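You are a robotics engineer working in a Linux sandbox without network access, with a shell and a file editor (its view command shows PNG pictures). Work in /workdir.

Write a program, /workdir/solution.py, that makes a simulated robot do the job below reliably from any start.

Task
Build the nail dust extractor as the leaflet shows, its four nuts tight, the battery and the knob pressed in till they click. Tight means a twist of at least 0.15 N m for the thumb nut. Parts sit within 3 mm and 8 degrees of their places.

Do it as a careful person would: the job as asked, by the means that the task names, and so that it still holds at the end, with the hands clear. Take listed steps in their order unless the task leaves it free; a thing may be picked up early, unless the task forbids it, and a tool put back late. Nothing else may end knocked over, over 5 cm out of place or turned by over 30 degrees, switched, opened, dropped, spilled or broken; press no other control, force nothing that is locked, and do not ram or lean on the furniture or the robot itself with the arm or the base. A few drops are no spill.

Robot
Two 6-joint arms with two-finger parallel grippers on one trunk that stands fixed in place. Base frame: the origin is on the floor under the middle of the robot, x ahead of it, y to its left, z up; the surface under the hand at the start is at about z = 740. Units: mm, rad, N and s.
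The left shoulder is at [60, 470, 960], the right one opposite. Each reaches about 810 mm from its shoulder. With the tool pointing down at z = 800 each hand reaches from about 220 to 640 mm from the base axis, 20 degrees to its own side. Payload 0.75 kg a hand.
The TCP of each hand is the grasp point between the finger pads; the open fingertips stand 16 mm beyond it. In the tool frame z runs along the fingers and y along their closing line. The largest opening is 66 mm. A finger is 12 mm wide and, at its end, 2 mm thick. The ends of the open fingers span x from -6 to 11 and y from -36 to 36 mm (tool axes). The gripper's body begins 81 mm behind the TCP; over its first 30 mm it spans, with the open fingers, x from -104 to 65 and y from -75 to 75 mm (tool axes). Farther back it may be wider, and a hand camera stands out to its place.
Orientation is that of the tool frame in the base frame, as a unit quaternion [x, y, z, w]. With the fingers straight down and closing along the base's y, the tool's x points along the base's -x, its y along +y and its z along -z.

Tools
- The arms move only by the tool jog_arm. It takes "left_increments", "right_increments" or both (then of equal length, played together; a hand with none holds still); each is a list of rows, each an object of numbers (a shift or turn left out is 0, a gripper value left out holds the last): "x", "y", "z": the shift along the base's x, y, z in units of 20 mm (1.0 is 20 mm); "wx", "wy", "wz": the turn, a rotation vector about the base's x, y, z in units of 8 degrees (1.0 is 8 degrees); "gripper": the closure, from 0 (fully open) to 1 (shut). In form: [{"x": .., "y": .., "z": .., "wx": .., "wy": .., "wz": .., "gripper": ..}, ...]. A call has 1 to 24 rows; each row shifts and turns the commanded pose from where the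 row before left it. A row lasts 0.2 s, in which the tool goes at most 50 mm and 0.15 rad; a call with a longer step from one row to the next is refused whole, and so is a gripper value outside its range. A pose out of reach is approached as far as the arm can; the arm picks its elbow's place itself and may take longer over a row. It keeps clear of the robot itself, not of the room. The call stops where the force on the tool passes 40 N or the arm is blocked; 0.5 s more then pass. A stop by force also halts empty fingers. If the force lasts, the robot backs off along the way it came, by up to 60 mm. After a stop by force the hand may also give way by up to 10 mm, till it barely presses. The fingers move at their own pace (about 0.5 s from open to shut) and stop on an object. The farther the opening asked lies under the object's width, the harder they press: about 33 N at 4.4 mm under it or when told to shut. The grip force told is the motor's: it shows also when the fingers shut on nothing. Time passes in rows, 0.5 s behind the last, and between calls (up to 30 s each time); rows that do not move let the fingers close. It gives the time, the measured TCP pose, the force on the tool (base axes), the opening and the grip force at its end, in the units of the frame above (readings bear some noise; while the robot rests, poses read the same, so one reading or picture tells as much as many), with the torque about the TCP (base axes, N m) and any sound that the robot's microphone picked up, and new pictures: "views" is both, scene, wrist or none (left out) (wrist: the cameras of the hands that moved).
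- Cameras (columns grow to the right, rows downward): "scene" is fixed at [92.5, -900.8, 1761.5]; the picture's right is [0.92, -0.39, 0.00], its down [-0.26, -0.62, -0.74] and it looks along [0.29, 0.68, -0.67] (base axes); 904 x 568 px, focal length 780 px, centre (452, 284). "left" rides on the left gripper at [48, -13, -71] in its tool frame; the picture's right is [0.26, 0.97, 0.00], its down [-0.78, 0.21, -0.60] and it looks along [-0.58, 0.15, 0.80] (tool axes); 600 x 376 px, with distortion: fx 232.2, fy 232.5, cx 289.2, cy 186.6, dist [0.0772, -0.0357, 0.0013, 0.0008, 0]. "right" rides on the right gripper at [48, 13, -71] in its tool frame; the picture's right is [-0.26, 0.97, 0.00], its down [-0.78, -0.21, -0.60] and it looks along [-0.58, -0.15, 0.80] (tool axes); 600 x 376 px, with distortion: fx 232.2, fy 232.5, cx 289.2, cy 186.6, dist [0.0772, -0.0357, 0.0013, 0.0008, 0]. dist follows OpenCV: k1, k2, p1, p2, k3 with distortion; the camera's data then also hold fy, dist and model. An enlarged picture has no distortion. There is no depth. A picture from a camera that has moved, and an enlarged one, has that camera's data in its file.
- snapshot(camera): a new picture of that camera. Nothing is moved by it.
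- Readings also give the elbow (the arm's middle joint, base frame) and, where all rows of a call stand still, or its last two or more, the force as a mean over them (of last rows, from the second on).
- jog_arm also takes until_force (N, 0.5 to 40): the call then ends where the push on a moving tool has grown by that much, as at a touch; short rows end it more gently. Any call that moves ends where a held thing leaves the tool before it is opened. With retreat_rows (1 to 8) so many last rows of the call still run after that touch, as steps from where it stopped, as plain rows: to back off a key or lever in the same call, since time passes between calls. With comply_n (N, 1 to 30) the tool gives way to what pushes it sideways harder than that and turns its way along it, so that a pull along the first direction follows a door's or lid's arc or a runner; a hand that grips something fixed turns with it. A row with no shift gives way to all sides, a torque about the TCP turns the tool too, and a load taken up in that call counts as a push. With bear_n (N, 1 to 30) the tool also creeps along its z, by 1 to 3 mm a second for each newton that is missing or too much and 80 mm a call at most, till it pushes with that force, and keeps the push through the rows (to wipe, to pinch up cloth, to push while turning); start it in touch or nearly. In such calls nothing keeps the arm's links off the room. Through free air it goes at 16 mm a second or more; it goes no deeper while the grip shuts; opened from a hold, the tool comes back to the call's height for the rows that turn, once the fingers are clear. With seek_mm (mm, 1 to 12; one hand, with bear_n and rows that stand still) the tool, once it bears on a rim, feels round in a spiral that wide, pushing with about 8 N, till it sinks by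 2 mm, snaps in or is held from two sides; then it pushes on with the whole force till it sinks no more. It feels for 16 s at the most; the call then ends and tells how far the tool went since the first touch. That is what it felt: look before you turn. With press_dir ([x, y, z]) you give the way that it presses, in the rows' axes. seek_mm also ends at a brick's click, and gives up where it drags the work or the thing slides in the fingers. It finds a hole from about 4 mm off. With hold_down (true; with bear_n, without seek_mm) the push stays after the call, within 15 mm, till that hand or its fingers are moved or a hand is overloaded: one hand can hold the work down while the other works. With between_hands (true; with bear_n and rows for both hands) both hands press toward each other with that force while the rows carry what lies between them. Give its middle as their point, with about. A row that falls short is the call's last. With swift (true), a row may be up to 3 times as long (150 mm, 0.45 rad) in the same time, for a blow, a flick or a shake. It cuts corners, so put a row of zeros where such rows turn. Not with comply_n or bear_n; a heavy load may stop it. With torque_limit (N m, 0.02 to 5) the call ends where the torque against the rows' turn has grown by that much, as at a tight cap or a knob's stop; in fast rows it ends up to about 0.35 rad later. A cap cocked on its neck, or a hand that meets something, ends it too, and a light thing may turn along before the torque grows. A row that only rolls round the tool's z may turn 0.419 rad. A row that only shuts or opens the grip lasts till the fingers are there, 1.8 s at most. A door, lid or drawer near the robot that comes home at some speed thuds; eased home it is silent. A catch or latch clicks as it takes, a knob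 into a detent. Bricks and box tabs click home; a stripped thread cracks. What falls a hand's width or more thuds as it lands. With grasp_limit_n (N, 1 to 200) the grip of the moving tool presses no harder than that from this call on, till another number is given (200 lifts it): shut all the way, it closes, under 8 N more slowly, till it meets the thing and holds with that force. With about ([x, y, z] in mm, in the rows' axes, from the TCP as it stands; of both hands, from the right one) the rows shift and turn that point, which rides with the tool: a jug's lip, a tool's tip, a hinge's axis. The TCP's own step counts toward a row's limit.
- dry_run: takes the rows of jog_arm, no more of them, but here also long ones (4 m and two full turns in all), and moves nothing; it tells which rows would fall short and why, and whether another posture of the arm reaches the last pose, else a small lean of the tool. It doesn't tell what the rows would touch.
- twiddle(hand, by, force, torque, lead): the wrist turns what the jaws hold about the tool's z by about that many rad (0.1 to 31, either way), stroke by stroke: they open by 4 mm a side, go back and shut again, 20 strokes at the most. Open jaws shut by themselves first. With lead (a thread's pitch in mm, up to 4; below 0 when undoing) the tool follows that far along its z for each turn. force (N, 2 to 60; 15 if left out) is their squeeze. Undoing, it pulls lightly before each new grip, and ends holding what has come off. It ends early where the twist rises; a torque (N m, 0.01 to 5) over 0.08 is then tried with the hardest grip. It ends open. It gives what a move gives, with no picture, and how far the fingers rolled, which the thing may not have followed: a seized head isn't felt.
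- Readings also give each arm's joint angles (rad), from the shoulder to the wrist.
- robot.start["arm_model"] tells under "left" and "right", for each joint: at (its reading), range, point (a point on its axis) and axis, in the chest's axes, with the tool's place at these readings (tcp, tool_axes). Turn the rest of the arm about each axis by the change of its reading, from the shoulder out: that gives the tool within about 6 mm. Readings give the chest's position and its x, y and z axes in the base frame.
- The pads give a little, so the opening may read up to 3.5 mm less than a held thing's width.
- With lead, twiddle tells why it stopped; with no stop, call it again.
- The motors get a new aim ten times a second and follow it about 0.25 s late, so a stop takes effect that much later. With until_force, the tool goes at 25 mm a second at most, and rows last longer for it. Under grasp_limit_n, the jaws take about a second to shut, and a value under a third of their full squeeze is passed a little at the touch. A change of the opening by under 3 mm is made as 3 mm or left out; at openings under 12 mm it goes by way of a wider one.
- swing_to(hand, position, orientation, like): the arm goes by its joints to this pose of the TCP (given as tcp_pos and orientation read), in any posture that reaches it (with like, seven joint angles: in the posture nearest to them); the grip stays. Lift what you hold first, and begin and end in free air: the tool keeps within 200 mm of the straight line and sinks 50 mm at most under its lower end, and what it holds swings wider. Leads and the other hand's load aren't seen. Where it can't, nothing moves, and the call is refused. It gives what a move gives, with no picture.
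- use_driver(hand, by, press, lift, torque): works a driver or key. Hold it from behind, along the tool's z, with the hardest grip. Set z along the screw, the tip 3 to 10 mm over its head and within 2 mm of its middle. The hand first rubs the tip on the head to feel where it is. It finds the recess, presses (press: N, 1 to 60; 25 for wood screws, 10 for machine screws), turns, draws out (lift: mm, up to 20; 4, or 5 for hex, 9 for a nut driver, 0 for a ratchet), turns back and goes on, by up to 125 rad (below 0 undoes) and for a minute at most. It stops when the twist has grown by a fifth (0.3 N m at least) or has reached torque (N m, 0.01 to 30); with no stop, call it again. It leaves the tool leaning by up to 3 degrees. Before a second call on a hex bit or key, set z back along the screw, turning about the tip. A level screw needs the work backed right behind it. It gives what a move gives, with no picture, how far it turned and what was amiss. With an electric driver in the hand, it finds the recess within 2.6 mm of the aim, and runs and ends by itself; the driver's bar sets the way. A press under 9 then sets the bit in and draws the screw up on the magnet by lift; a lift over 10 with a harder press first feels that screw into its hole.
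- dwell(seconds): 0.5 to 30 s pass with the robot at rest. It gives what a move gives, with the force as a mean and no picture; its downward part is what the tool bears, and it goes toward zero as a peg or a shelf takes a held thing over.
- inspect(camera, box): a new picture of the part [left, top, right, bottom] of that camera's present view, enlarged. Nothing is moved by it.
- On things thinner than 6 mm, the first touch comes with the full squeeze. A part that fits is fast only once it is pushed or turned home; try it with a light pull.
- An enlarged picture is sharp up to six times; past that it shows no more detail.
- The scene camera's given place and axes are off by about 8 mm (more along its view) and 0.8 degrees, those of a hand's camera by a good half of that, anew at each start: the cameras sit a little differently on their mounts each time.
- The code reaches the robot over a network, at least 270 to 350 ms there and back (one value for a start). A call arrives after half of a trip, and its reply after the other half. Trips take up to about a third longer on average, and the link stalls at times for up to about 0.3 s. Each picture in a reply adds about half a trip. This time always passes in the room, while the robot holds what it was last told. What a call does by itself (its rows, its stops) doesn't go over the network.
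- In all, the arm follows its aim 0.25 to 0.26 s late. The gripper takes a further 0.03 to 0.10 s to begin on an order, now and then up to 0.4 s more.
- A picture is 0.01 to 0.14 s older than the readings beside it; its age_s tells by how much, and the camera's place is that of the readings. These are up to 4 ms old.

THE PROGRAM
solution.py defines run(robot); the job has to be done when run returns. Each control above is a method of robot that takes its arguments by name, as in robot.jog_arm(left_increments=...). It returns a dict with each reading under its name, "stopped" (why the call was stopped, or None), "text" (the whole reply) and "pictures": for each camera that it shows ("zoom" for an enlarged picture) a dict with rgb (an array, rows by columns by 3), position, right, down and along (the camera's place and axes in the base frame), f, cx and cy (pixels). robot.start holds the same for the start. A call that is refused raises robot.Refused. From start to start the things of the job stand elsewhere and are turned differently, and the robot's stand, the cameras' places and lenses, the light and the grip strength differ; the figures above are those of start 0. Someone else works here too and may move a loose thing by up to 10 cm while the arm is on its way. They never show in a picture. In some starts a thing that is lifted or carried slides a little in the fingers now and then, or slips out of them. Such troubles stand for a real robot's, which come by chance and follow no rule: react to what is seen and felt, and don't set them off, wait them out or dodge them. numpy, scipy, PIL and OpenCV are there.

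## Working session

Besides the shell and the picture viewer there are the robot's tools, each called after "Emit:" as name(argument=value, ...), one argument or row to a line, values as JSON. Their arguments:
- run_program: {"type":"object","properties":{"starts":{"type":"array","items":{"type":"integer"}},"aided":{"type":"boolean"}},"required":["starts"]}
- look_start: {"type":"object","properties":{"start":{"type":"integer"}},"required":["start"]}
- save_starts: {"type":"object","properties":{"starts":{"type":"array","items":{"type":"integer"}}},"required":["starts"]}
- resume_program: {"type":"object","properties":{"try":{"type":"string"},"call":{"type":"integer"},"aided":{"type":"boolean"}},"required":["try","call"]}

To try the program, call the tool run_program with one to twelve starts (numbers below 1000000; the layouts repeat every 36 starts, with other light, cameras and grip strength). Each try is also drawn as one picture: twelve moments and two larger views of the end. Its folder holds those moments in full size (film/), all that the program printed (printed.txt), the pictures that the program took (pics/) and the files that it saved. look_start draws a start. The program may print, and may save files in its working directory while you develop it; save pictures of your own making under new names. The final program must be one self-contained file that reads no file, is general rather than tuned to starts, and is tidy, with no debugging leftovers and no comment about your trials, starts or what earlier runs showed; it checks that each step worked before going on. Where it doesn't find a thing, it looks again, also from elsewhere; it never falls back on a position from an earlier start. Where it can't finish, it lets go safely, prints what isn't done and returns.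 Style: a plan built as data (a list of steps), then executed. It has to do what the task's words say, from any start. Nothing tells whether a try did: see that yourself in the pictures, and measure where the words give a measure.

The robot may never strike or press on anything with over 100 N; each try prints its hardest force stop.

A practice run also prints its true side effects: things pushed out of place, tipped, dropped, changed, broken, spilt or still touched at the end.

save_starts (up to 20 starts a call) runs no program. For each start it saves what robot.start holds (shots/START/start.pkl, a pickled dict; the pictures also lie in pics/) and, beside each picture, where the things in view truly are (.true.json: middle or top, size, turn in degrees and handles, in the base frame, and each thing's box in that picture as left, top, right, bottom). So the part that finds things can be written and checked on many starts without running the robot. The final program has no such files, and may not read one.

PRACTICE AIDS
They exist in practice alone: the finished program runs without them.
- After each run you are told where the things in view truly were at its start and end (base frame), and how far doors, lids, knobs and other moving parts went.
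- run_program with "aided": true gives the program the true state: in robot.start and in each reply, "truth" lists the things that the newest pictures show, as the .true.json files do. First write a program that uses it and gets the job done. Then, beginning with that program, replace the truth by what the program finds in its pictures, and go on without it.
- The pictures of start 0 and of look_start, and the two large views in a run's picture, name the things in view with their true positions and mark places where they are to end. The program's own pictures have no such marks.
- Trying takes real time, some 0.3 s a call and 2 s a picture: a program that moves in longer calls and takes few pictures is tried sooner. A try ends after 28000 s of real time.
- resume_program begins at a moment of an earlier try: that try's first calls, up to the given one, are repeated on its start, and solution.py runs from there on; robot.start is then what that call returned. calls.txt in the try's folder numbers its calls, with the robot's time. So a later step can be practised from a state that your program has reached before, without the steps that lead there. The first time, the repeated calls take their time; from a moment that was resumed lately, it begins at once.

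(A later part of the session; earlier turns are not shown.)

```bash
cd /workdir && cat src/c_vision.py src/d_parts.py
```

```text
# ---------------------------------------------------------------- pictures

LIGHT = np.array([1, 1, 1]) / 3
BLUE, TEAL, GREEN = np.array([-0.7, 0, 0.7]), np.array([-0.9, 0.45, 0.45]), np.array([-0.5, 1, -0.5])
RED, YELLOW = np.array([1.6, -0.8, -0.8]), np.array([2.0, 2.0, -4.0])


def camera_pose(picture):
    axes = np.column_stack([picture["right"], picture["down"], picture["along"]])
    return pose(picture["position"], Rotation.from_matrix(axes).as_matrix())


class View:
    """A picture with the place that it was taken from, and the solids that stand in its way."""

    def __init__(self, picture, place):
        self.rgb, self.pose = picture["rgb"], place
        self.height, self.width = self.rgb.shape[:2]
        self.focal = np.array([picture["f"], picture.get("fy", picture["f"])])
        self.centre = np.array([picture["cx"], picture["cy"]]) - 0.5
        self.lens = np.array(picture["dist"], float) if "dist" in picture else None
        self.tone = np.log(self.rgb.astype(np.float32) + 12)
        self.tool, self.angles, self.covers = None, None, []

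    @property
    def eye(self):
        return self.pose[:3, 3]

    def depth(self, points):
        return (points - self.eye) @ self.pose[:3, 2]

    def project(self, points):
        local = (points - self.eye) @ self.pose[:3, :3]
        ray = local[..., :2] / np.maximum(local[..., 2:], 1)
        if self.lens is not None:
            k1, k2, p1, p2 = self.lens[:4]
            x, y = ray[..., 0], ray[..., 1]
            r = np.minimum(x * x + y * y, 2.2)
            gain = 1 + k1 * r + k2 * r * r
            ray = np.stack([x * gain + 2 * p1 * x * y + p2 * (r + 2 * x * x),
                            y * gain + p1 * (r + 2 * y * y) + 2 * p2 * x * y], -1)
        return ray * self.focal + self.centre

    def rays(self, pixels):
        ray = (np.reshape(pixels, (-1, 1, 2)) - self.centre) / self.focal
        if self.lens is not None:
            ray = cv2.undistortPoints(ray, np.eye(3), self.lens)
        return np.c_[ray.reshape(-1, 2), np.ones(len(ray))] @ self.pose[:3, :3].T

    def on_level(self, pixels, z):
        rays = self.rays(pixels)
        return self.eye + rays * ((z - self.eye[2]) / np.minimum(rays[:, 2:], -1e-3))

    def sample(self, image, pixels):
        pixels = pixels.astype(np.float32)
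        return cv2.remap(image, pixels[..., 0], pixels[..., 1], cv2.INTER_LINEAR, borderMode=cv2.BORDER_REPLICATE)

    def frames(self, pixels):
        x, y = pixels[..., 0], pixels[..., 1]
        return (x > 2) & (x < self.width - 3) & (y > 2) & (y < self.height - 3)

    def shows(self, points):
        """Which points lie in the picture with nothing in front of them."""
        shown = self.frames(self.project(points)) & (self.depth(points) > 20)
        for solid, place, grown in self.covers:
            back = inverse(place)
            shown &= ~solid.hides(carry(back, points), carry(back, self.eye), grown)
        return shown

    def table_mask(self):
        """Which pixels show the table, or what stands on it."""
        pixels = np.stack(np.meshgrid(np.arange(3, self.width, 4), np.arange(3, self.height, 4)), -1)
        shown = self.shows(self.on_level(pixels, TABLE + 20)).reshape(pixels.shape[:2]).astype(np.uint8)
        return cv2.resize(shown, (self.width, self.height), interpolation=cv2.INTER_NEAREST)

    def patches(self):
        """The colour's name, the middle pixel and the area (square mm) of each coloured patch."""
        tone, table = cv2.GaussianBlur(self.tone, (0, 0), 1.0), self.table_mask() > 0
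        light, hues = tone.mean(-1), -np.diff(tone, axis=-1)
        bright = table & (light >= np.percentile(light[table], 60)) & (light < 5.55) & (np.abs(hues).max(-1) < 0.12)
        red, yellow = np.moveaxis(hues - (np.median(hues[bright], 0) if bright.any() else 0), -1, 0)
        dark = light < np.percentile(light[table], 80) - 0.95
        yellower = yellow - cv2.morphologyEx(yellow, cv2.MORPH_OPEN, np.ones((21, 21), np.uint8))
        masks = {"blue": (red < -0.2) & (yellow < -0.19), "teal": (red < -0.2) & (np.abs(yellow) < 0.15),
                 "copper": (red > 0.1) & (yellow > 0.025) & ~dark, "pink": (red > 0.18) & (yellow < 0.01) & ~dark,
                 "cream": (yellower > 0.042) & (yellow > 0.03) & (np.abs(red - 0.02) < 0.05) & ~dark,
                 "black": cv2.morphologyEx(np.uint8(dark), cv2.MORPH_OPEN, np.ones((11, 11), np.uint8)) > 0}
        for colour, mask in masks.items():
            _, _, sizes, middles = cv2.connectedComponentsWithStats(np.uint8(mask & table))
            for count, middle in zip(sizes[1:, 4], middles[1:]):
                a, b, c = self.on_level(middle + np.array([[0, 0], [1, 0], [0, 1]]), TABLE + 12)
                yield colour, middle, count * np.linalg.norm(np.cross(b - a, c - a))

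    def edge_maps(self, slack):
        """For each of eight directions, how strong an edge runs within slack pixels."""
        tone = cv2.GaussianBlur(self.tone, (0, 0), 0.9)
        dx, dy = cv2.Sobel(tone, cv2.CV_32F, 1, 0) / 4, cv2.Sobel(tone, cv2.CV_32F, 0, 1) / 4
        steps = np.array([contrast(dx * x + dy * y) for x, y, _ in compass(16)[:8].astype(np.float32)])
        steps *= steps > 0.9 * steps.max(0)
        disc = cv2.getStructuringElement(cv2.MORPH_ELLIPSE, (2 * slack + 1,) * 2)
        return np.array([cv2.GaussianBlur(cv2.dilate(s * s / (s * s + 0.005), disc), (0, 0), slack * 0.7) for s in steps])


def contrast(step):
    """Size of a step in log colour, with a change of hue counted more than one of brightness."""
    grey = step.mean(-1)
    return np.sqrt(grey ** 2 + 2 * ((step - grey[..., None]) ** 2).sum(-1))


def edge_rows(points, along, towards=(0, 0, 0), tint=(0, 0, 0)):
    """Edge points with their direction, one of their sides, and the tint that this side has more of (if known)."""
    return np.hstack([np.broadcast_to(column, (len(points), 3)) for column in (points, along, towards, tint)])


class Shape:
    """The edges of a part in its own frame, and its solids."""

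    def __init__(self, step):
        self.step = step
        self.edges = self.near_edges = np.zeros((0, 12))
        self.solids, self.drums, self.blocks = [], [], []

    def points_between(self, a, b):
        a, b = np.array(a, float), np.array(b, float)
        count = max(2, int(np.linalg.norm(b - a) / self.step))
        return a + (np.arange(count)[:, None] + 0.5) / count * (b - a), unit(b - a)

    def line(self, a, b, *side):
        self.edges = np.vstack([self.edges, edge_rows(*self.points_between(a, b), *side)])

    def rectangle(self, xs, ys, z, tint=(0, 0, 0), corner=0.0):
        """The inside has more of the tint."""
        for x, inwards in zip(xs, (1, -1)):
            self.line((x, ys[0] + corner, z), (x, ys[1] - corner, z), (inwards, 0, 0), tint)
        for y, inwards in zip(ys, (1, -1)):
            self.line((xs[0] + corner, y, z), (xs[1] - corner, y, z), (0, inwards, 0), tint)

    def rim(self, x, y, z, radius, tint):
        out = compass(max(12, int(2 * np.pi * radius / self.step)))
        return edge_rows([x, y, z] + radius * out, np.cross(UP, out), -out, tint)

    def circle(self, x, y, z, radius, tint=(0, 0, 0)):
        self.edges = np.vstack([self.edges, self.rim(x, y, z, radius, tint)])

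    def lips(self, *rectangle):
        """The inner edges of a rim, which are sharp only where one looks over the rim."""
        count = len(self.edges)
        self.rectangle(*rectangle)
        self.edges, self.near_edges = self.edges[:count], self.edges[count:]

    def drum(self, x, y, radius, heights, tint=None):
        """An upright cylinder; without a tint, only its flanks count as edges."""
        self.drums.append((x, y, radius, heights, tint))
        self.solids.append(Solid([[x, y, z] + radius * out for z in np.subtract(heights, (0, 0.5)) for out in compass(12)]))

    def block(self, half_x, half_y, heights, rounding, corner, tint, levels=(-1, 1)):
        """A box whose level edges and upright corners are rounded; levels tells if its foot and its top count."""
        half = np.array([half_x, half_y, (heights[1] - heights[0]) / 2])
        self.blocks.append((np.mean(heights) * UP, half, (rounding, rounding, corner), tint, levels))
        self.solids.append(box((-half_x, half_x), (-half_y, half_y), np.subtract(heights, (0, 0.5))))

    def drum_outline(self, eye, x, y, radius, heights, tint):
        away = np.r_[eye[:2] - [x, y], 0]
        ratio = radius / (np.linalg.norm(away) + 1e-9)
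        for side in (1, -1) if ratio < 0.7 else ():
            out = unit(away) * ratio + side * np.cross(UP, unit(away)) * np.sqrt(1 - ratio ** 2)
            ends = [[x, y, z] + radius * out for z in heights]
            yield edge_rows(*self.points_between(*ends), -out, (0, 0, 0) if tint is None else tint)
        for z, outwards in zip(heights, (-1, 1)) if tint is not None else ():
            rows = self.rim(x, y, z, radius, tint)
            flank_seen = ((eye - rows[:, :3]) * rows[:, 6:9]).sum(1) < 0
            yield rows[flank_seen != ((eye[2] - z) * outwards > 0)]

    def block_outline(self, eye, middle, half, roundings, tint, levels):
        for axis, others in enumerate(([1, 2], [0, 2], [0, 1])):
            along, rounding = np.eye(3)[axis], roundings[axis]
            length = half[axis] - roundings[2 if axis < 2 else 0]
            for signs in itertools.product((1, -1), levels if axis < 2 else (1, -1)):
                corner = np.zeros(3)
                corner[others] = (half[others] - rounding) * signs
                sight = (eye - middle - corner) * (1 - along)
                out = unit(np.cross(along, sight))
                out = out * np.sign(out @ corner) + sight * rounding / (sight @ sight)
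                if (out[others] * signs > 0).all():
                    ends = [middle + corner + rounding * out + end * length * along for end in (-1, 1)]
                    yield edge_rows(*self.points_between(*ends), -out, tint)

    def visible(self, eye):
        """The edge rows that can be seen from the eye."""
        near = self.near_edges[((eye - self.near_edges[:, :3]) * self.near_edges[:, 6:9]).sum(1) < 0.05 * eye[2]]
        edges = np.vstack([self.edges, near, *(rows for drum in self.drums for rows in self.drum_outline(eye, *drum))])
        for solid in self.solids:
            edges = edges[~solid.hides(edges[:, :3], eye, -0.3)]
        return np.vstack([edges, *(rows for block in self.blocks for rows in self.block_outline(eye, *block))])


def edge_pixels(view, shape, place):
    """Points, pixels, normals and tint steps of a shape's edges that the view shows."""
    edges = shape.visible(carry(inverse(place), view.eye))
    edges = edges[view.shows(carry(place, edges[:, :3]))]
    points = carry(place, edges[:, :3])
    pixels = view.project(points)
    along = view.project(points + 0.3 * edges[:, 3:6] @ place[:3, :3].T) - pixels
    normals = along[:, ::-1] * [-1, 1] / (np.linalg.norm(along, axis=1)[:, None] + 1e-9)
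    towards = view.project(points + 0.3 * edges[:, 6:9] @ place[:3, :3].T) - pixels
    return points, pixels, normals, edges[:, 9:] * np.sign((towards * normals).sum(1))[:, None]


def edge_candidates(view, pixels, normals, tints, reach, stride):
    """Offsets and weights of the picture's edges along each normal."""
    offsets = np.arange(-reach - 2, reach + 3) * stride
    across = pixels[:, None] + normals[:, None] * offsets[None, :, None]
    along = (normals[:, ::-1] * [1, -1])[:, None]
    profile = sum(view.sample(view.tone, across + k * along) for k in (-3, -1.5, 0, 1.5, 3)) / 5
    step = profile[:, 2:] - profile[:, :-2]
    size = np.where(tints.any(1)[:, None], (step * tints[:, None]).sum(2), contrast(step))
    before, here, after = size[:, :-2], size[:, 1:-1], size[:, 2:]
    peak = (here > before) & (here >= after) & (here > 0) & view.frames(across[:, 2:-2])
    fraction = 0.5 * (before - after) / np.minimum(before - 2 * here + after, -1e-9)
    return offsets[2:-2] + peak * fraction * stride, peak * (here ** 2 / (here ** 2 + 0.06 ** 2)) ** 1.5


class Fit:
    """A shape's pose as its edges in some views tell it, given a guess and that guess's covariance."""
    WIDE, NEAR, FINE = (9, 7, 5, 3.5, 2.5, 1.7, 1.2, 1), (4, 3, 2, 1.4, 1), (2, 1.4, 1)

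    def __init__(self, views, shape, guess, covariance, blurs=NEAR, start=None, stride=1.0):
        self.pose = guess if start is None else start
        pivot = guess[:3, 3]
        self.support, self.count, self.information = 0.0, 0, np.zeros((6, 6))
        prior = np.linalg.inv(covariance)
        for blur in np.multiply(blurs, stride):
            slopes, offsets, weights = [], [], []
            for view in views:
                points, pixels, normals, tints = edge_pixels(view, shape, self.pose)
                if len(points):
                    push = np.stack([((view.project(points + 0.05 * axis) - pixels) * normals).sum(1) / 0.05
                                     for axis in np.eye(3)], 1)
                    slopes.append(np.c_[push, np.cross(points - pivot, push)])
                    found = edge_candidates(view, pixels, normals, tints, int(2.5 * blur / stride) + 2, stride)
                    offsets.append(found[0])
                    weights.append(found[1])
            if not slopes:
                self.support, self.count = 0.0, 0
                break
            slopes, offsets, weights = np.vstack(slopes), np.vstack(offsets), np.vstack(weights)
            so_far, twist = twist_between(guess, self.pose, pivot), np.zeros(6)
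            for _ in range(4):
                likely = weights * np.exp(-0.5 * ((offsets - (slopes @ twist)[:, None]) / blur) ** 2)
                total = likely.sum(1)
                trust = 0.3 * total / (total + 0.15) / blur ** 2
                aim = (likely * offsets).sum(1) / (total + 1e-9)
                self.information = slopes.T @ (slopes * trust[:, None])
                twist = np.linalg.solve(self.information + prior, slopes.T @ (trust * aim) - prior @ so_far)
            self.pose = nudged(self.pose, twist, pivot)
            self.support, self.count = likely.max(1).sum(), len(likely)
        self.covariance = np.linalg.inv(self.information + prior)

    @property
    def quality(self):
        return self.support / (self.count + 5)


def search(views, shape, places, yaws, keep=5, slack=2, stance=np.eye(4)):
    """The poses among these places and yaws at which the shape's edges best meet the pictures' edges, with scores."""
    scores, counts = np.zeros((2, len(yaws), len(places)))
    middle = places.mean(0)
    for view in views:
        maps, mask = view.edge_maps(slack), view.table_mask()
        for i, yaw in enumerate(yaws):
            turned = flat((0, 0, 0), yaw) @ stance
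            edges = shape.visible(carry(inverse(turned), view.eye - middle))
            edges = edges[::len(edges) // 120 + 1]
            points = places[:, None] + carry(turned, edges[:, :3])
            pixels = view.project(points)
            along = view.project(points + edges[:, 3:6] @ turned[:3, :3].T) - pixels
            bins = np.rint(np.arctan2(along[..., 0], -along[..., 1]) * 8 / np.pi).astype(int) % 8
            framed = view.frames(pixels)
            x, y = (np.rint(pixels) * framed[..., None]).astype(int).transpose(2, 0, 1)
            shown = framed * mask[y, x]
            scores[i] += (maps[bins, y, x] * shown).mean(1)
            counts[i] += shown.mean(1)
    scores /= counts + 0.3
    best = []
    for _ in range(keep):
        i, j = np.unravel_index(scores.argmax(), scores.shape)
        best.append((scores[i, j], flat(places[j], yaws[i]) @ stance))
        near = np.linalg.norm(places - places[j], axis=1) < 3 * shape.step
        scores[np.ix_(np.abs(wrapped(yaws - yaws[i])) < 0.2, near)] = -1
    return best


# ---------------------------------------------------------------- the parts (mm); each stands on its origin

WALL_TOP, FLOOR, DECK, POST_TOP = 77.7, 8.5, 46.1, 88.5
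POSTS = [(52.5, 52.5), (52.5, -52.5), (-52.5, 52.5), (-52.5, -52.5)]


def housing_shape():
    """The origin is under the middle of the posts; x points to the back, y to the left."""
    s = Shape(4)
    s.rectangle((-81.9, 132.1), (-81.9, 81.9), WALL_TOP)
    s.rectangle((-78.2, 78.2), (-78.2, 78.2), WALL_TOP, -LIGHT)
    s.rectangle((-78.2, 78.2), (-78.2, 78.2), FLOOR)
    s.rectangle((-81.9, 132.1), (-134.1, -81.9), DECK)
    s.rectangle((25.1, 93.8), (-125.2, -90.6), DECK, -LIGHT)
    s.rectangle((25.1, 93.8), (-125.2, -90.6), DECK - 24.4)
    s.line((-81.9, -134.1, 6), (132.1, -134.1, 6))
    s.line((-81.9, -134.1, 6), (-81.9, -81.9, 6))
    for y, top in ((-134.1, DECK), (-81.9, DECK), (81.9, WALL_TOP)):
        s.line((-81.9, y, 6), (-81.9, y, top))
    s.solids = [box(xs, ys, (0, top)) for xs, ys, top in (
        ((-82, -78), (-82, 82), WALL_TOP), ((78, 132), (-82, 82), WALL_TOP), ((-82, 132), (78, 82), WALL_TOP),
        ((-82, 132), (-82, -78), WALL_TOP), ((-82, 25), (-134, -80), DECK), ((94, 132), (-134, -80), DECK),
        ((-82, 132), (-134, -125.2), DECK), ((-82, 132), (-90.6, -80), DECK), ((-80, 80), (-80, 80), FLOOR))]
    for x, y in POSTS:
        s.drum(x, y, 2.35, (FLOOR + 3, POST_TOP - 2))
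    for y in (50, -50):
        s.drum(105, y, 3.8, (WALL_TOP + 1, 86))
    s.drum(-42, -108, 2.85, (DECK + 1, 54))
    return s


def ring_shape(radius, tint):
    s = Shape(0.8)
    s.drum(0, 0, radius, (0.35, 9.45), tint)
    s.circle(0, 0, 9.2, 2.82, -LIGHT)
    return s


def nut_shape():
    s = Shape(1.2)
    s.drum(0, 0, 11.0, (4.2, 13.5), RED)
    s.circle(0, 0, 14, 3.5, -LIGHT)
    s.circle(0, 0, 14, 10.6)
    s.circle(0, 0, 0, 3.3, -LIGHT)
    return s


def knob_shape():
    s = Shape(1.2)
    s.drum(0, 0, 10.97, (0, 14.6), RED)
    s.circle(0, 0, 16, 9.6)
    s.circle(0, 0, 0, 3.3, -LIGHT)
    return s


def fan_shape():
    s = Shape(3)
    s.block(60, 60, (0, 25), 0.1, 6, -LIGHT)
    s.rectangle((-60, 60), (-60, 60), 25, corner=7)
    s.circle(0, 0, 25, 55.7)
    s.circle(0, 0, 25.6, 14.1, LIGHT)
    for x, y in POSTS:
        s.circle(x, y, 24.3, 2.8, -LIGHT)
    return s


def frame_shape():
    """Its bar and its pockets run along x."""
    s = Shape(3)
    for side in (1, -1):
        s.line((side * 60, -44, 11.5), (side * 60, 44, 11.5))
        s.line((-40, side * 8.55, 11.5), (40, side * 8.55, 11.5), (0, -side, 0), LIGHT)
        s.line((-40, side * 45.4, 11.5), (40, side * 45.4, 11.5))
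        for end in (1, -1):
            s.line((end * 41.5, side * 10, 11.5), (end * 41.5, side * 42, 11.5))
            s.line((end * 3, side * 12, 2), (end * 3, side * 40, 2), (-end, 0, 0), LIGHT)
            s.line((end * 36.1, side * 12, 2), (end * 36.1, side * 40, 2), (end, 0, 0), LIGHT)
        s.solids += [box((side * 41.5, side * 60), (-60, 60), (0, 11.4)), box((-42, 42), (side * 45, side * 47), (0, 11.4))]
    s.solids.append(box((-42, 42), (-8.5, 8.5), (0, 11.4)))
    for x, y in POSTS:
        s.drum(x, y, 6, (13, 22.6))
        s.circle(x, y, 23, 5.9, LIGHT)
        s.circle(x, y, 22.6, 2.8, -LIGHT)
    return s


def cassette_shape():
    s = Shape(2)
    s.block(40.65, 17.7, (0, 20), 0.5, 1.5, TEAL)
    s.lips((-39.2, 39.2), (-16.2, 16.2), 19.55, -TEAL, 2)
    return s


def grille_shape():
    """Its slots run along x."""
    s = Shape(3)
    s.rectangle((-77.2, 77.2), (-77.2, 77.2), 1.3, corner=6)
    for y in range(-40, 41, 10):
        for xs in ((11.5, 60.6), (-60.6, -11.5)):
            s.rectangle(xs, (y - 2.3, y + 2.3), 1.3, -LIGHT, 1.3)
    for x, y in POSTS:
        s.circle(x, y, 1.3, 2.5, -LIGHT)
    s.drum(0, 0, 8, (1.5, 14.4), RED)
    s.solids.append(box((-77, 77), (-77, 77), (0, 1.3)))
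    return s


def battery_shape():
    s = Shape(2)
    s.block(33.9, 16.8, (0, 40), 2.5, 2.5, -LIGHT)
    for x in (-7, 0, 7):
        s.rectangle((x - 2.5, x + 2.5), (-9.5, 9.5), 40.5, GREEN, 1)
    return s


def rest_shape():
    s = Shape(3)
    s.block(76.3, 23.2, (0, 12), 0.5, 8, RED, levels=(-1,))
    s.block(76.1, 23.1, (12, 30), 7.5, 7.5, RED, levels=(1,))
    for x in (50, -50):
        s.circle(x, 0, 0, 4.6, -LIGHT)
    return s


class Kind:
    """A sort of part.

    turns: in how many headings it fits (0: in any).
    hold: the width of what the fingers hold, and from which height to which they may hold it.
    squeeze: the force to hold it with. handle: it is held by something round.
    colour: the name of the colour that gives it away. topples: how many of its ways to lie are looked for.
    """

    def __init__(self, name, shape, size, turns, hold, squeeze, colour, handle=False, topples=0):
        self.name, self.shape, self.size, self.turns = name, shape, np.array(size, float), turns
        self.width, self.lowest, self.highest = hold
        self.squeeze, self.colour, self.handle = squeeze, colour, handle or not turns
        self.middle = size[2] / 2 * UP
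        self.radius = np.hypot(*size[:2]) / 2 if turns else size[0] / 2
        self.corners = np.vstack([solid.corners for solid in shape.solids])
        self.skin = Solid(self.corners).skin(max(6.0, self.radius / 5))
        falls = [(0, 0, 0), (0, np.pi / 2, 0), (0, np.pi, 0), (np.pi / 2, 0, 0)][:topples + 1]
        self.stances = [self.standing(spin(fall)) for fall in falls]

    def standing(self, turn):
        """Its pose when it lies turned so, with its middle over the origin."""
        return pose(np.abs(turn[2]) @ self.size / 2 * UP - turn @ self.middle, turn)

    def alike(self, place):
        """The poses that look like this one."""
        count = self.turns or 24
        return [place @ flat((0, 0, 0), i * 2 * np.pi / count) for i in range(count)]


DAMPER = Kind("damper", ring_shape(7.49, BLUE), (15, 15, 10), 0, (15, 1.8, 10), 8, "blue", topples=1)
SPACER = Kind("spacer", ring_shape(6.03, YELLOW), (12, 12, 10), 0, (12, 1.8, 10), 15, "cream", topples=1)
FAN = Kind("fan", fan_shape(), (120, 120, 25), 4, (37, 17, 25.6), 30, "black", handle=True)
FRAME = Kind("frame", frame_shape(), (120, 120, 23), 2, (17, 3.5, 11.5), 30, None)
CASSETTE = Kind("cassette", cassette_shape(), (81.3, 35.4, 20), 2, (35.4, 11.5, 20), 15, "teal", topples=3)
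GRILLE = Kind("grille", grille_shape(), (154, 154, 15), 2, (16, 4, 15), 30, None, handle=True)
NUT = Kind("nut", nut_shape(), (22, 22, 14), 0, (22, 4.5, 14), 15, "copper", topples=2)
KNOB = Kind("knob", knob_shape(), (22, 22, 16), 0, (22, 5, 14.6), 20, "copper", topples=2)
BATTERY = Kind("battery", battery_shape(), (68, 34, 40), 2, (34, 28, 40), 30, "black", topples=3)
REST = Kind("wrist rest", rest_shape(), (152, 46, 30), 2, (46, 5, 24), 20, "pink", topples=3)
HOUSING = housing_shape()
KIT = {REST: 1, CASSETTE: 2, FAN: 1, BATTERY: 1, GRILLE: 1, FRAME: 1, NUT: 4, KNOB: 1, DAMPER: 4, SPACER: 4}
PATCH_AREAS = {"blue": (60, 500), "cream": (50, 350), "copper": (70, 1000), "teal": (300, 5000),
               "pink": (1500, 15000), "black": (1200, 25000)}


class Thing:
    """A part that has been found."""

    def __init__(self, kind, place, covariance):
        self.kind, self.pose, self.covariance = kind, place, covariance
        self.seated = False

    @property
    def middle(self):
        return carry(self.pose, self.kind.middle)
```

```bash
cd /workdir && cat src/e_calibration.py src/f_bench.py src/g_survey.py src/h_finder.py
```

```text
# ---------------------------------------------------------------- calibration

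class Calibration:
    """Finds each arm's joint offsets and camera mount from its views of things that lie flat and still."""
    ARM_DOUBT = np.r_[0.03, 0.03, 0.04, 0.06, 0.04, 0.05, [4.0] * 3, [0.005] * 3]

    def __init__(self, arms):
        self.arms = arms
        self.state = np.zeros(24)
        self.prior = self.state.copy()
        self.doubt = np.tile(self.ARM_DOUBT, 2)
        self.covariance = np.diag(self.doubt ** 2)
        self.marks, self.sightings = {}, []

    def add_mark(self, name, place):
        self.marks[name] = len(self.state)
        values = np.r_[place[:3, 3], yaw_of(place)]
        self.state, self.prior = np.r_[self.state, values], np.r_[self.prior, values]
        self.doubt = np.r_[self.doubt, 40, 40, 1.0, 0.2]
        self.solve(0)

    def mark(self, name, state=None):
        values = (self.state if state is None else state)[self.marks[name]:]
        return flat(values[:3], values[3])

    def seen_from(self, state, arm, angles, name):
        """The pose of a mark in the camera's frame."""
        values = state[12 * self.arms.index(arm):]
        camera = arm.chain.forward(angles + values[:6]) @ arm.nominal_mount @ pose(values[6:9], spin(values[9:12]))
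        return inverse(camera) @ self.mark(name, state)

    def miss(self, arm, angles, name, camera, place):
        """How far the model puts a mark from this place, and how that changes with the model."""
        def error(state):
            return twist_between(place, camera @ self.seen_from(state, arm, angles, name), place[:3, 3])
        now, slopes = error(self.state), np.zeros((6, len(self.state)))
        first = 12 * self.arms.index(arm)
        for i in [*range(first, first + 12), *range(self.marks[name], self.marks[name] + 4)]:
            slopes[:, i] = (error(self.state + 1e-5 * np.eye(len(self.state))[i]) - now) / 1e-5
        return now, slopes

    def expect(self, arm, view, name):
        """Where the view should show a mark, with the covariance of that."""
        place = self.mark(name)
        slopes = self.miss(arm, view.angles, name, view.pose, place)[1]
        return place, slopes @ self.covariance @ slopes.T + moved_spread(spread(1, 0.25), place[:3, 3] - view.eye)

    def add(self, arm, view, name, fit):
        floor = moved_spread(spread(0.25, 0.06), fit.pose[:3, 3] - view.eye) + spread(0.15, 0.06)
        covariance = np.linalg.inv(fit.information + np.linalg.inv(spread(100, 30))) * 4 + floor
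        self.sightings.append((arm, view.angles, name, view.pose, fit.pose, np.linalg.inv(covariance)))
        self.solve()

    def solve(self, rounds=3):
        self.misfits = []
        for i in range(rounds + 1):
            matrix, vector = np.diag(self.doubt ** -2.0), (self.prior - self.state) / self.doubt ** 2
            self.misfits = []
            for *sighting, weight in self.sightings:
                error, slopes = self.miss(*sighting)
                self.misfits.append(error @ weight @ error)
                weight = weight / (1 + (i > 0) * self.misfits[-1] / 20)
                matrix, vector = matrix + slopes.T @ weight @ slopes, vector - slopes.T @ weight @ error
            self.covariance = np.linalg.inv(matrix)
            if rounds:
                self.state = self.state + self.covariance @ vector
        for arm, values in zip(self.arms, self.state[:24].reshape(2, 12)):
            arm.offsets, arm.mount = values[:6].copy(), pose(values[6:9], spin(values[9:]))


# ---------------------------------------------------------------- the bench

SIGHT = unit([-0.27, 0, 1])


class Bench:
    """Knows where things are, and moves the hands between them."""

    def __init__(self, robot):
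        self.arms = [Arm(robot, "left"), Arm(robot, "right")]
        self.calibration = Calibration(self.arms)
        self.housing, self.middle, self.fixtures = None, None, []
        self.things, self.away = [], []
        self.chance = np.random.default_rng(0)

    def lay_out(self, housing):
        """The housing stands in the middle of the work space; walls, shelves and the leaflet lie beyond that."""
        self.housing, self.middle = housing, carry(housing, (25, -26, 0))
        leaflet = Solid([(x, y, z) for x, z in ((185, 0), (450, 0), (450, 315)) for y in (-400, 350)])
        beyond = [leaflet, box((-400, 600), (600, 700), (0, 800)), box((100, 600), (-900, -615), (0, 800))]
        self.fixtures = [(solid, pose(self.middle)) for solid in beyond] + [(solid, housing) for solid in HOUSING.solids]

    def solids(self, but=()):
        return self.fixtures + [(solid, thing.pose) for thing in self.things if thing not in but
                                for solid in thing.kind.shape.solids]

    def room(self, points, but=(), enough=25.0, ground=TABLE):
        """How far each point is from the table and from all that stands on it, up to what is enough."""
        room = np.minimum(points[:, 2] - ground, enough)
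        low, high = points.min(0) - enough, points.max(0) + enough
        for solid, place in self.solids(but):
            corners = carry(place, solid.corners)
            if (corners.min(0) < high).all() and (corners.max(0) > low).all():
                room = np.minimum(room, solid.distance(carry(inverse(place), points)))
        return room

    def in_sight(self, eye, points, but=()):
        shown = np.ones(len(points), bool)
        for solid, place in self.solids(but):
            back = inverse(place)
            shown &= ~solid.hides(carry(back, points), carry(back, eye), 0)
        return shown

    def way(self, arm, goal):
        """Postures that lead to a pose through free air, the lowest such way; None if there is none."""
        skin, but = arm.skin(), [arm.load]
        ends = np.array([self.room(carry(tool, skin), but).min() for tool in (arm.target, goal)])
        for level, reach in ((0, 700), (860, 590), (900, 590), (950, 590), (900, 480), (980, 450)):
            over = [arm.posture(arm.lifted(tool, level, reach)) for tool in (arm.target, goal)] if level else []
            corners = [arm.aim, *over, arm.posture(goal)]
            if any(q is None for q in corners):
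                continue
            postures = []
            for a, b in zip(corners, corners[1:]):
                steps = np.abs(b - a) / [0.06, 0.06, 0.11, 0.12, 0.12, 0.13] * (1.5 if arm.load else 1)
                shares = np.linspace(0, 1, int(np.ceil(steps.max() * 1.3)) + 1)[1:]
                postures += [a + (b - a) * (share - np.sin(2 * np.pi * share) / 15) for share in shares]
            tools = [arm.chain.forward(q + arm.offsets) for q in postures]
            gone = np.array([[np.linalg.norm(tool[:3, 3] - end[:3, 3]) for end in (arm.target, goal)] for tool in tools])
            if all(self.room(carry(tool, skin), but).min() > min(22, (ends - 3 + far * 0.2).min()) for tool, far in zip(tools, gone)):
                return postures
        return None

    def travel(self, arm, goal):
        """Takes a hand to a pose, with the other one out of the way."""
        for other in self.arms:
            if other is not arm:
                self.park(other)
        if arm in self.away:
            self.away.remove(arm)
        self.go(arm, goal)

    def go(self, arm, goal):
        postures = self.way(arm, goal)
        if postures is None:
            raise Trouble("there is no free way for the %s hand" % arm.side)
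        arm.trim = np.zeros(6)
        arm.play(postures or [arm.aim])
        if np.linalg.norm(arm.error[:3]) > 15:
            arm.anchor()

    def park(self, arm):
        if arm not in self.away:
            self.go(arm, hand_pose(arm.chain.shoulder * [0, 0.9, 0] + [320, 0, 1020]))
            self.away.append(arm)

    def aimed(self, arm, target, distance, yaw, lean, roll=0.0):
        """The tool pose that shows a target in the part of the picture that the fingers leave free."""
        tool = hand_pose((0, 0, 0), heading(target - arm.chain.shoulder) + yaw, lean) @ pose(axes=spin([roll, 0, 0]))
        return shifted(tool, target - carry(tool, arm.nominal_mount[:3, 3] + distance * SIGHT))

    def is_free(self, arm, tool):
        return self.room(carry(tool, arm.skin()), [arm.load]).min() > 22

    def vantage(self, target, distance, unlike=(), but=(), arms=None):
        """An arm and a pose for it that show the target well, from another side than these eyes."""
        options = []
        for arm, yaw, lean in itertools.product(arms or self.arms, np.arange(-3, 4) * 0.5, np.arange(-3, 4) * 0.2):
            tool = self.aimed(arm, target, distance, yaw, lean)
            q, eye = arm.posture(tool), arm.camera(tool)[:3, 3]
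            if q is not None:
                sight = unit(eye - target)
                apart = min([np.arccos(np.clip(sight @ unit(other - target), -1, 1)) for other in unlike], default=1)
                cost = (np.abs(q - arm.aim).max() + 1.5 * (arm in self.away) + 4 * abs(np.arccos(sight[2]) - 0.35)
                        + 15 * max(0, 0.55 - apart))
                options.append((cost, arm, tool, eye))
        around = target + 8 * compass(4)
        for _, arm, tool, eye in sorted(options, key=lambda option: option[0]):
            if self.in_sight(eye, around, but).all() and self.is_free(arm, tool) and self.way(arm, tool) is not None:
                return arm, tool
        raise Trouble("no hand can look at %.0f, %.0f" % tuple(target[:2]))


# ---------------------------------------------------------------- finding the housing

HOUSING_CORNERS = np.array([(x, y, 60) for x in (-82, 132) for y in (-134, 82)])


def merit(fit):
    return fit.quality * min(1, fit.count / 300)


def find_housing(bench):
    """Looks over the table till the housing shows, and makes it the mark for the calibration."""
    arm = bench.arms[0]
    for place, lean in (((350, 100, 1040), 0), ((370, 200, 1060), 0.2), ((330, 30, 1060), 0.25), ((300, 150, 1080), 0.1)):
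        bench.travel(arm, hand_pose(place, 0, lean))
        view = arm.look()
        guesses = search([view], HOUSING, grid([470, 80, TABLE], 130, 200, 8), np.radians(np.arange(-180, 180, 5.0)), 8)
        fit = max((Fit([view], HOUSING, guess, moved_spread(spread(9, 4), guess[:3, 3] - view.eye)
                       + spread([10, 10, 1], [0.1, 0.1, 4])) for _, guess in guesses), key=merit)
        if merit(fit) > 0.48:
            bench.calibration.add_mark("housing", flat([*fit.pose[:2, 3], TABLE], yaw_of(fit.pose)))
            bench.calibration.add(arm, view, "housing", fit)
            bench.lay_out(bench.calibration.mark("housing"))
            return
    raise Trouble("the housing isn't to be seen")


def telling_poses(bench, arm, count):
    """Poses from which a view of the housing tells most about the arm."""
    calibration, options = bench.calibration, []
    target = carry(bench.housing, (20, -30, 50))
    for _ in range(2500):
        distance, *angles = bench.chance.uniform([200, -2, -0.4, -0.5], [420, 2, 0.8, 0.5])
        tool = bench.aimed(arm, target, distance, *angles)
        q = arm.posture(tool)
        if q is not None and abs(q[3]) < 1 and len(options) < 250 and bench.room(carry(tool, arm.skin()), enough=70).min() > 60:
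            camera = arm.camera(tool)
            noise = moved_spread(spread(0.25, 0.06), target - camera[:3, 3]) + spread(distance ** 2 / 3e5, distance / 3000)
            options.append((tool, calibration.miss(arm, q, "housing", camera, bench.housing)[1], noise))
    doubt, chosen = calibration.covariance, []
    while options and len(chosen) < count:
        gains = [np.linalg.det(slopes @ doubt @ slopes.T + noise) / np.linalg.det(noise) for _, slopes, noise in options]
        tool, slopes, noise = options.pop(np.argmax(gains))
        doubt = doubt - doubt @ slopes.T @ np.linalg.solve(slopes @ doubt @ slopes.T + noise, slopes @ doubt)
        chosen.append(arm.posture(tool))
    return chosen


def sight_housing(bench, arm):
    """Adds the present view of the housing to the calibration; tells whether that worked."""
    view = arm.look()
    guess, doubt = bench.calibration.expect(arm, view, "housing")
    twists = bench.chance.multivariate_normal(np.zeros(6), doubt, 25 if np.trace(doubt[:3, :3]) > 50 else 2)
    starts = [guess] + [nudged(guess, twist, guess[:3, 3]) for twist in twists]
    fit = max((Fit([view], HOUSING, guess, doubt, start=start) for start in starts), key=merit)
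    fit = Fit([arm.zoom(carry(fit.pose, HOUSING_CORNERS), 12), view], HOUSING, guess, doubt * 25, Fit.FINE, fit.pose)
    if merit(fit) > 0.48:
        bench.calibration.add(arm, view, "housing", fit)
        bench.lay_out(bench.calibration.mark("housing"))
    return merit(fit) > 0.48


def calibrate(bench):
    for arm in bench.arms:
        arm.anchor()
    find_housing(bench)
    for arm in bench.arms:
        missing = 9
        for _ in range(3):
            postures = telling_poses(bench, arm, missing)
            while postures:
                q = postures.pop(np.argmin([np.abs(q - arm.aim).max() for q in postures]))
                goal = arm.chain.forward(q + arm.offsets)
                if bench.way(arm, goal) is not None:
                    bench.travel(arm, goal)
                    missing -= sight_housing(bench, arm)
        if missing > 2:
            raise Trouble("the %s arm can't be calibrated" % arm.side)
        arm.slack = 1.5


# ---------------------------------------------------------------- finding the parts

def work_space(bench):
    """Spots all over the table where parts may lie."""
    spots = grid(bench.middle + [0, -20, 12], 200, 560, 20)
    return spots[bench.room(spots, bench.things, 11) > 10]


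def sweep(bench, spots):
    """Views that between them show these spots, but for stray ones."""
    lens = {arm: View(arm.lens, None) for arm in bench.arms}
    least = len(spots) // 50
    while len(spots) > least:
        options = []
        for _ in range(600):
            arm = bench.arms[bench.chance.integers(2)]
            target = spots[bench.chance.integers(len(spots))]
            tool = bench.aimed(arm, target, *bench.chance.uniform([280, -1.6, -0.5], [340, 1.6, 0.45]))
            q, view = arm.posture(tool), lens[arm]
            if q is not None:
                view.pose = arm.camera(tool)
                pixels, sights = view.project(spots), view.eye - spots
                shown = ((np.abs(pixels - [290, 56]) < [270, 46]).all(1) & (np.linalg.norm(sights, axis=1) < 430)
                         & (np.linalg.norm(sights[:, :2], axis=1) < 0.9 * sights[:, 2]))
                effort = 1.5 + np.abs(q - arm.aim).max() + 2 * (arm in bench.away)
                options.append((shown.sum() / effort, arm, tool, shown))
        for _, arm, tool, shown in sorted(options, key=lambda option: -option[0]):
            shown &= bench.in_sight(arm.camera(tool)[:3, 3], spots)
            if shown.any() and bench.is_free(arm, tool) and bench.way(arm, tool) is not None:
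                break
        else:
            return
        bench.travel(arm, tool)
        spots = spots[~shown]
        yield arm.look()


def around(middle, half):
    return np.array([middle + half * np.array([x, y, 0]) for x in (-1, 1) for y in (-1, 1)])


def stride_of(views, kind, place):
    """The size in pixels of the smallest detail worth fitting."""
    scale = min(view.focal[0] / view.depth(place[:3, 3]) for view in views)
    return float(np.clip(scale * kind.shape.step / 3.5, 1, 2.5))


def evidence(fit, kind):
    """Grows with the length of the edges that the pictures bear out, and shrinks with that of the others."""
    return (fit.support - 0.45 * fit.count) * kind.shape.step


def refit(views, kind, guess, doubt, blurs=Fit.NEAR):
    return Fit(views, kind.shape, guess, doubt, blurs, stride=stride_of(views, kind, guess))


def rivals_at(view, spot, kinds, reach):
    """The best fits near a spot of these kinds of parts, in the ways that they may lie, each with its kind."""
    rivals = []
    for kind in kinds:
        places = grid([*spot[:2], TABLE + 5], reach, reach, kind.shape.step * 1.5)
        doubt = spread([3, 3, 5], [1.5, 1.5, 8] if kind.radius < 15 else [6, 6, 8])
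        for i, stance in enumerate(kind.stances):
            span = 2 * np.pi / (kind.turns if kind.turns and i in (0, 2) else 1)
            yaws = np.arange(0, span, 0.13 if kind.turns else 0.26) if kind.turns or i == 1 else np.zeros(1)
            fits = [refit([view], kind, guess, doubt, Fit.WIDE) for _, guess in search([view], kind.shape, places, yaws, 4, 3, stance)]
            rivals += [(fit, kind) for fit in sorted(fits, key=lambda fit: -evidence(fit, kind))[:2] if fit.quality > 0.38]
    return sorted(rivals, key=lambda rival: -evidence(*rival))[:8]


def settled(views, kind, guess):
    """The fit to several views; a level one, unless a tilted one is clearly better."""
    fit = refit(views, kind, guess, spread([4, 4, 6], 8), Fit.WIDE)
    middle, upright = carry(fit.pose, kind.middle), fit.pose[:3, np.abs(fit.pose[2, :3]).argmax()]
    if not kind.turns and abs(fit.pose[2, 2]) < 0.7:
        level = flat(middle, heading(fit.pose[:3, 2])) @ pose(axes=kind.stances[1][:3, :3]) @ pose(-kind.middle)
    else:
        level = nudged(fit.pose, np.r_[0, 0, 0, np.cross(upright * np.sign(upright[2]), UP)], middle)
    level = refit(views, kind, level, spread(3, [0.05, 0.05, 5]))
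    fit = level if level.support > 0.96 * fit.support else fit
    singles = [refit([view], kind, fit.pose, spread(0.4, 0.2), Fit.FINE) for view in views]
    fit.support, fit.count = sum(single.support for single in singles), sum(single.count for single in singles)
    return fit


def verdict(views, rivals):
    """The rival that the views bear out best. A part is taken to stand upright unless they clearly tell otherwise."""
    def weight(rival):
        return evidence(*rival) * (1.0 if is_upright(rival[0].pose) else 0.85)
    return max(((settled(views, kind, fit.pose), kind) for fit, kind in rivals), key=weight)


class Finder:
    """Finds the parts on the table."""
    GOOD = 0.52

    def __init__(self, bench):
        self.bench = bench

    def missing(self, kind):
        return KIT[kind] - sum(thing.kind is kind for thing in self.bench.things)

    def unexplained(self, eye, spots):
        bench = self.bench
        inside = (np.abs(spots - bench.middle - [0, -20, 0])[:, :2] < [230, 600]).all(1)
        return inside & bench.in_sight(eye, spots) & (bench.room(spots, enough=5) > 3)

    def colour_clues(self, views, colour):
        clues = []
        for view in views:
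            for name, pixel, area in view.patches():
                spot = view.on_level(pixel, TABLE + 12)
                if name == colour and PATCH_AREAS[name][0] < area < PATCH_AREAS[name][1]:
                    clues.append((area * min(1, (380 / np.linalg.norm(spot - view.eye)) ** 6), view.eye, spot[0]))
        spots, weights = np.reshape([clue[2] for clue in clues], (-1, 3)), np.array([clue[0] for clue in clues])
        for _, eye, spot in clues:
            near = np.linalg.norm(spots - spot, axis=1) < 0.4 * np.sqrt(PATCH_AREAS[colour][1])
            yield weights[near].sum(), eye, weights[near] @ spots[near] / weights[near].sum()

    def edge_clues(self, views, kind):
        for view in views:
            spots = grid(self.bench.middle + [0, -20, 10], 200, 560, 9)
            spots = spots[view.shows(spots) & (np.linalg.norm(spots - view.eye, axis=1) < 400)]
            spots = spots[self.bench.room(spots + 5 * UP, enough=15) > 14] if len(spots) else spots
            if len(spots):
                score, place = search([view], kind.shape, spots, np.radians(np.arange(0, 180, 10)), 1, 3)[0]
                yield score, view.eye, place[:3, 3]

    def examine(self, spot, kinds):
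        """Looks at a spot from two sides; gives the part of these kinds that lies there, if any."""
        radius = max(kind.radius for kind in kinds)
        first, arm = self.close_up(spot, radius, 18 + 0.45 * radius)
        rivals = rivals_at(first, spot, kinds, 10 + 0.45 * radius)
        if not rivals:
            return None
        fit, kind = rivals[0]
        second, _ = self.close_up(carry(fit.pose, kind.middle), kind.radius, 22, [first.eye], [arm])
        fit, kind = verdict([first, second], rivals)
        return Thing(kind, fit.pose, fit.covariance) if fit.quality > self.GOOD else None

    def close_up(self, spot, radius, margin, unlike=(), arms=None, but=()):
        arm, tool = self.bench.vantage(spot, 165 + 1.9 * radius, unlike, but, arms)
        self.bench.travel(arm, tool)
        return arm.zoom(around(spot, radius + margin)), arm

    def gather(self, views):
        """Follows up what these views show of the missing parts."""
        for kind in KIT:
            if not self.missing(kind):
                continue
            clues = self.colour_clues(views, kind.colour) if kind.colour else self.edge_clues(views, kind)
            tried = []
            for _, eye, spot in sorted(clues, key=lambda clue: -clue[0]):
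                fresh = all(np.linalg.norm(spot - other) > 8 + 0.4 * kind.radius for other in tried)
                if self.missing(kind) and len(tried) < KIT[kind] + 6 and fresh and self.unexplained(eye, spot[None])[0]:
                    tried.append(spot)
                    self.follow_up(spot, kind)

    def follow_up(self, spot, kind):
        kinds = [other for other in KIT if other is kind or kind.colour and other.colour == kind.colour and self.missing(other)]
        try:
            thing = self.examine(spot, kinds)
        except Stopped:
            raise
        except Trouble:
            return
        if thing and self.bench.room(thing.middle[None]).min() > 2:
            self.bench.things.append(thing)

    def survey(self, near=None):
        """Searches till all the parts are known, first near a place if one is given."""
        for attempt in range(4):
            if not any(self.missing(kind) for kind in KIT):
                return
            spots = work_space(self.bench)
            if near is not None and attempt == 0:
                spots = spots[np.linalg.norm((spots - near)[:, :2], axis=1) < 140]
            self.gather(list(sweep(self.bench, spots)))
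```

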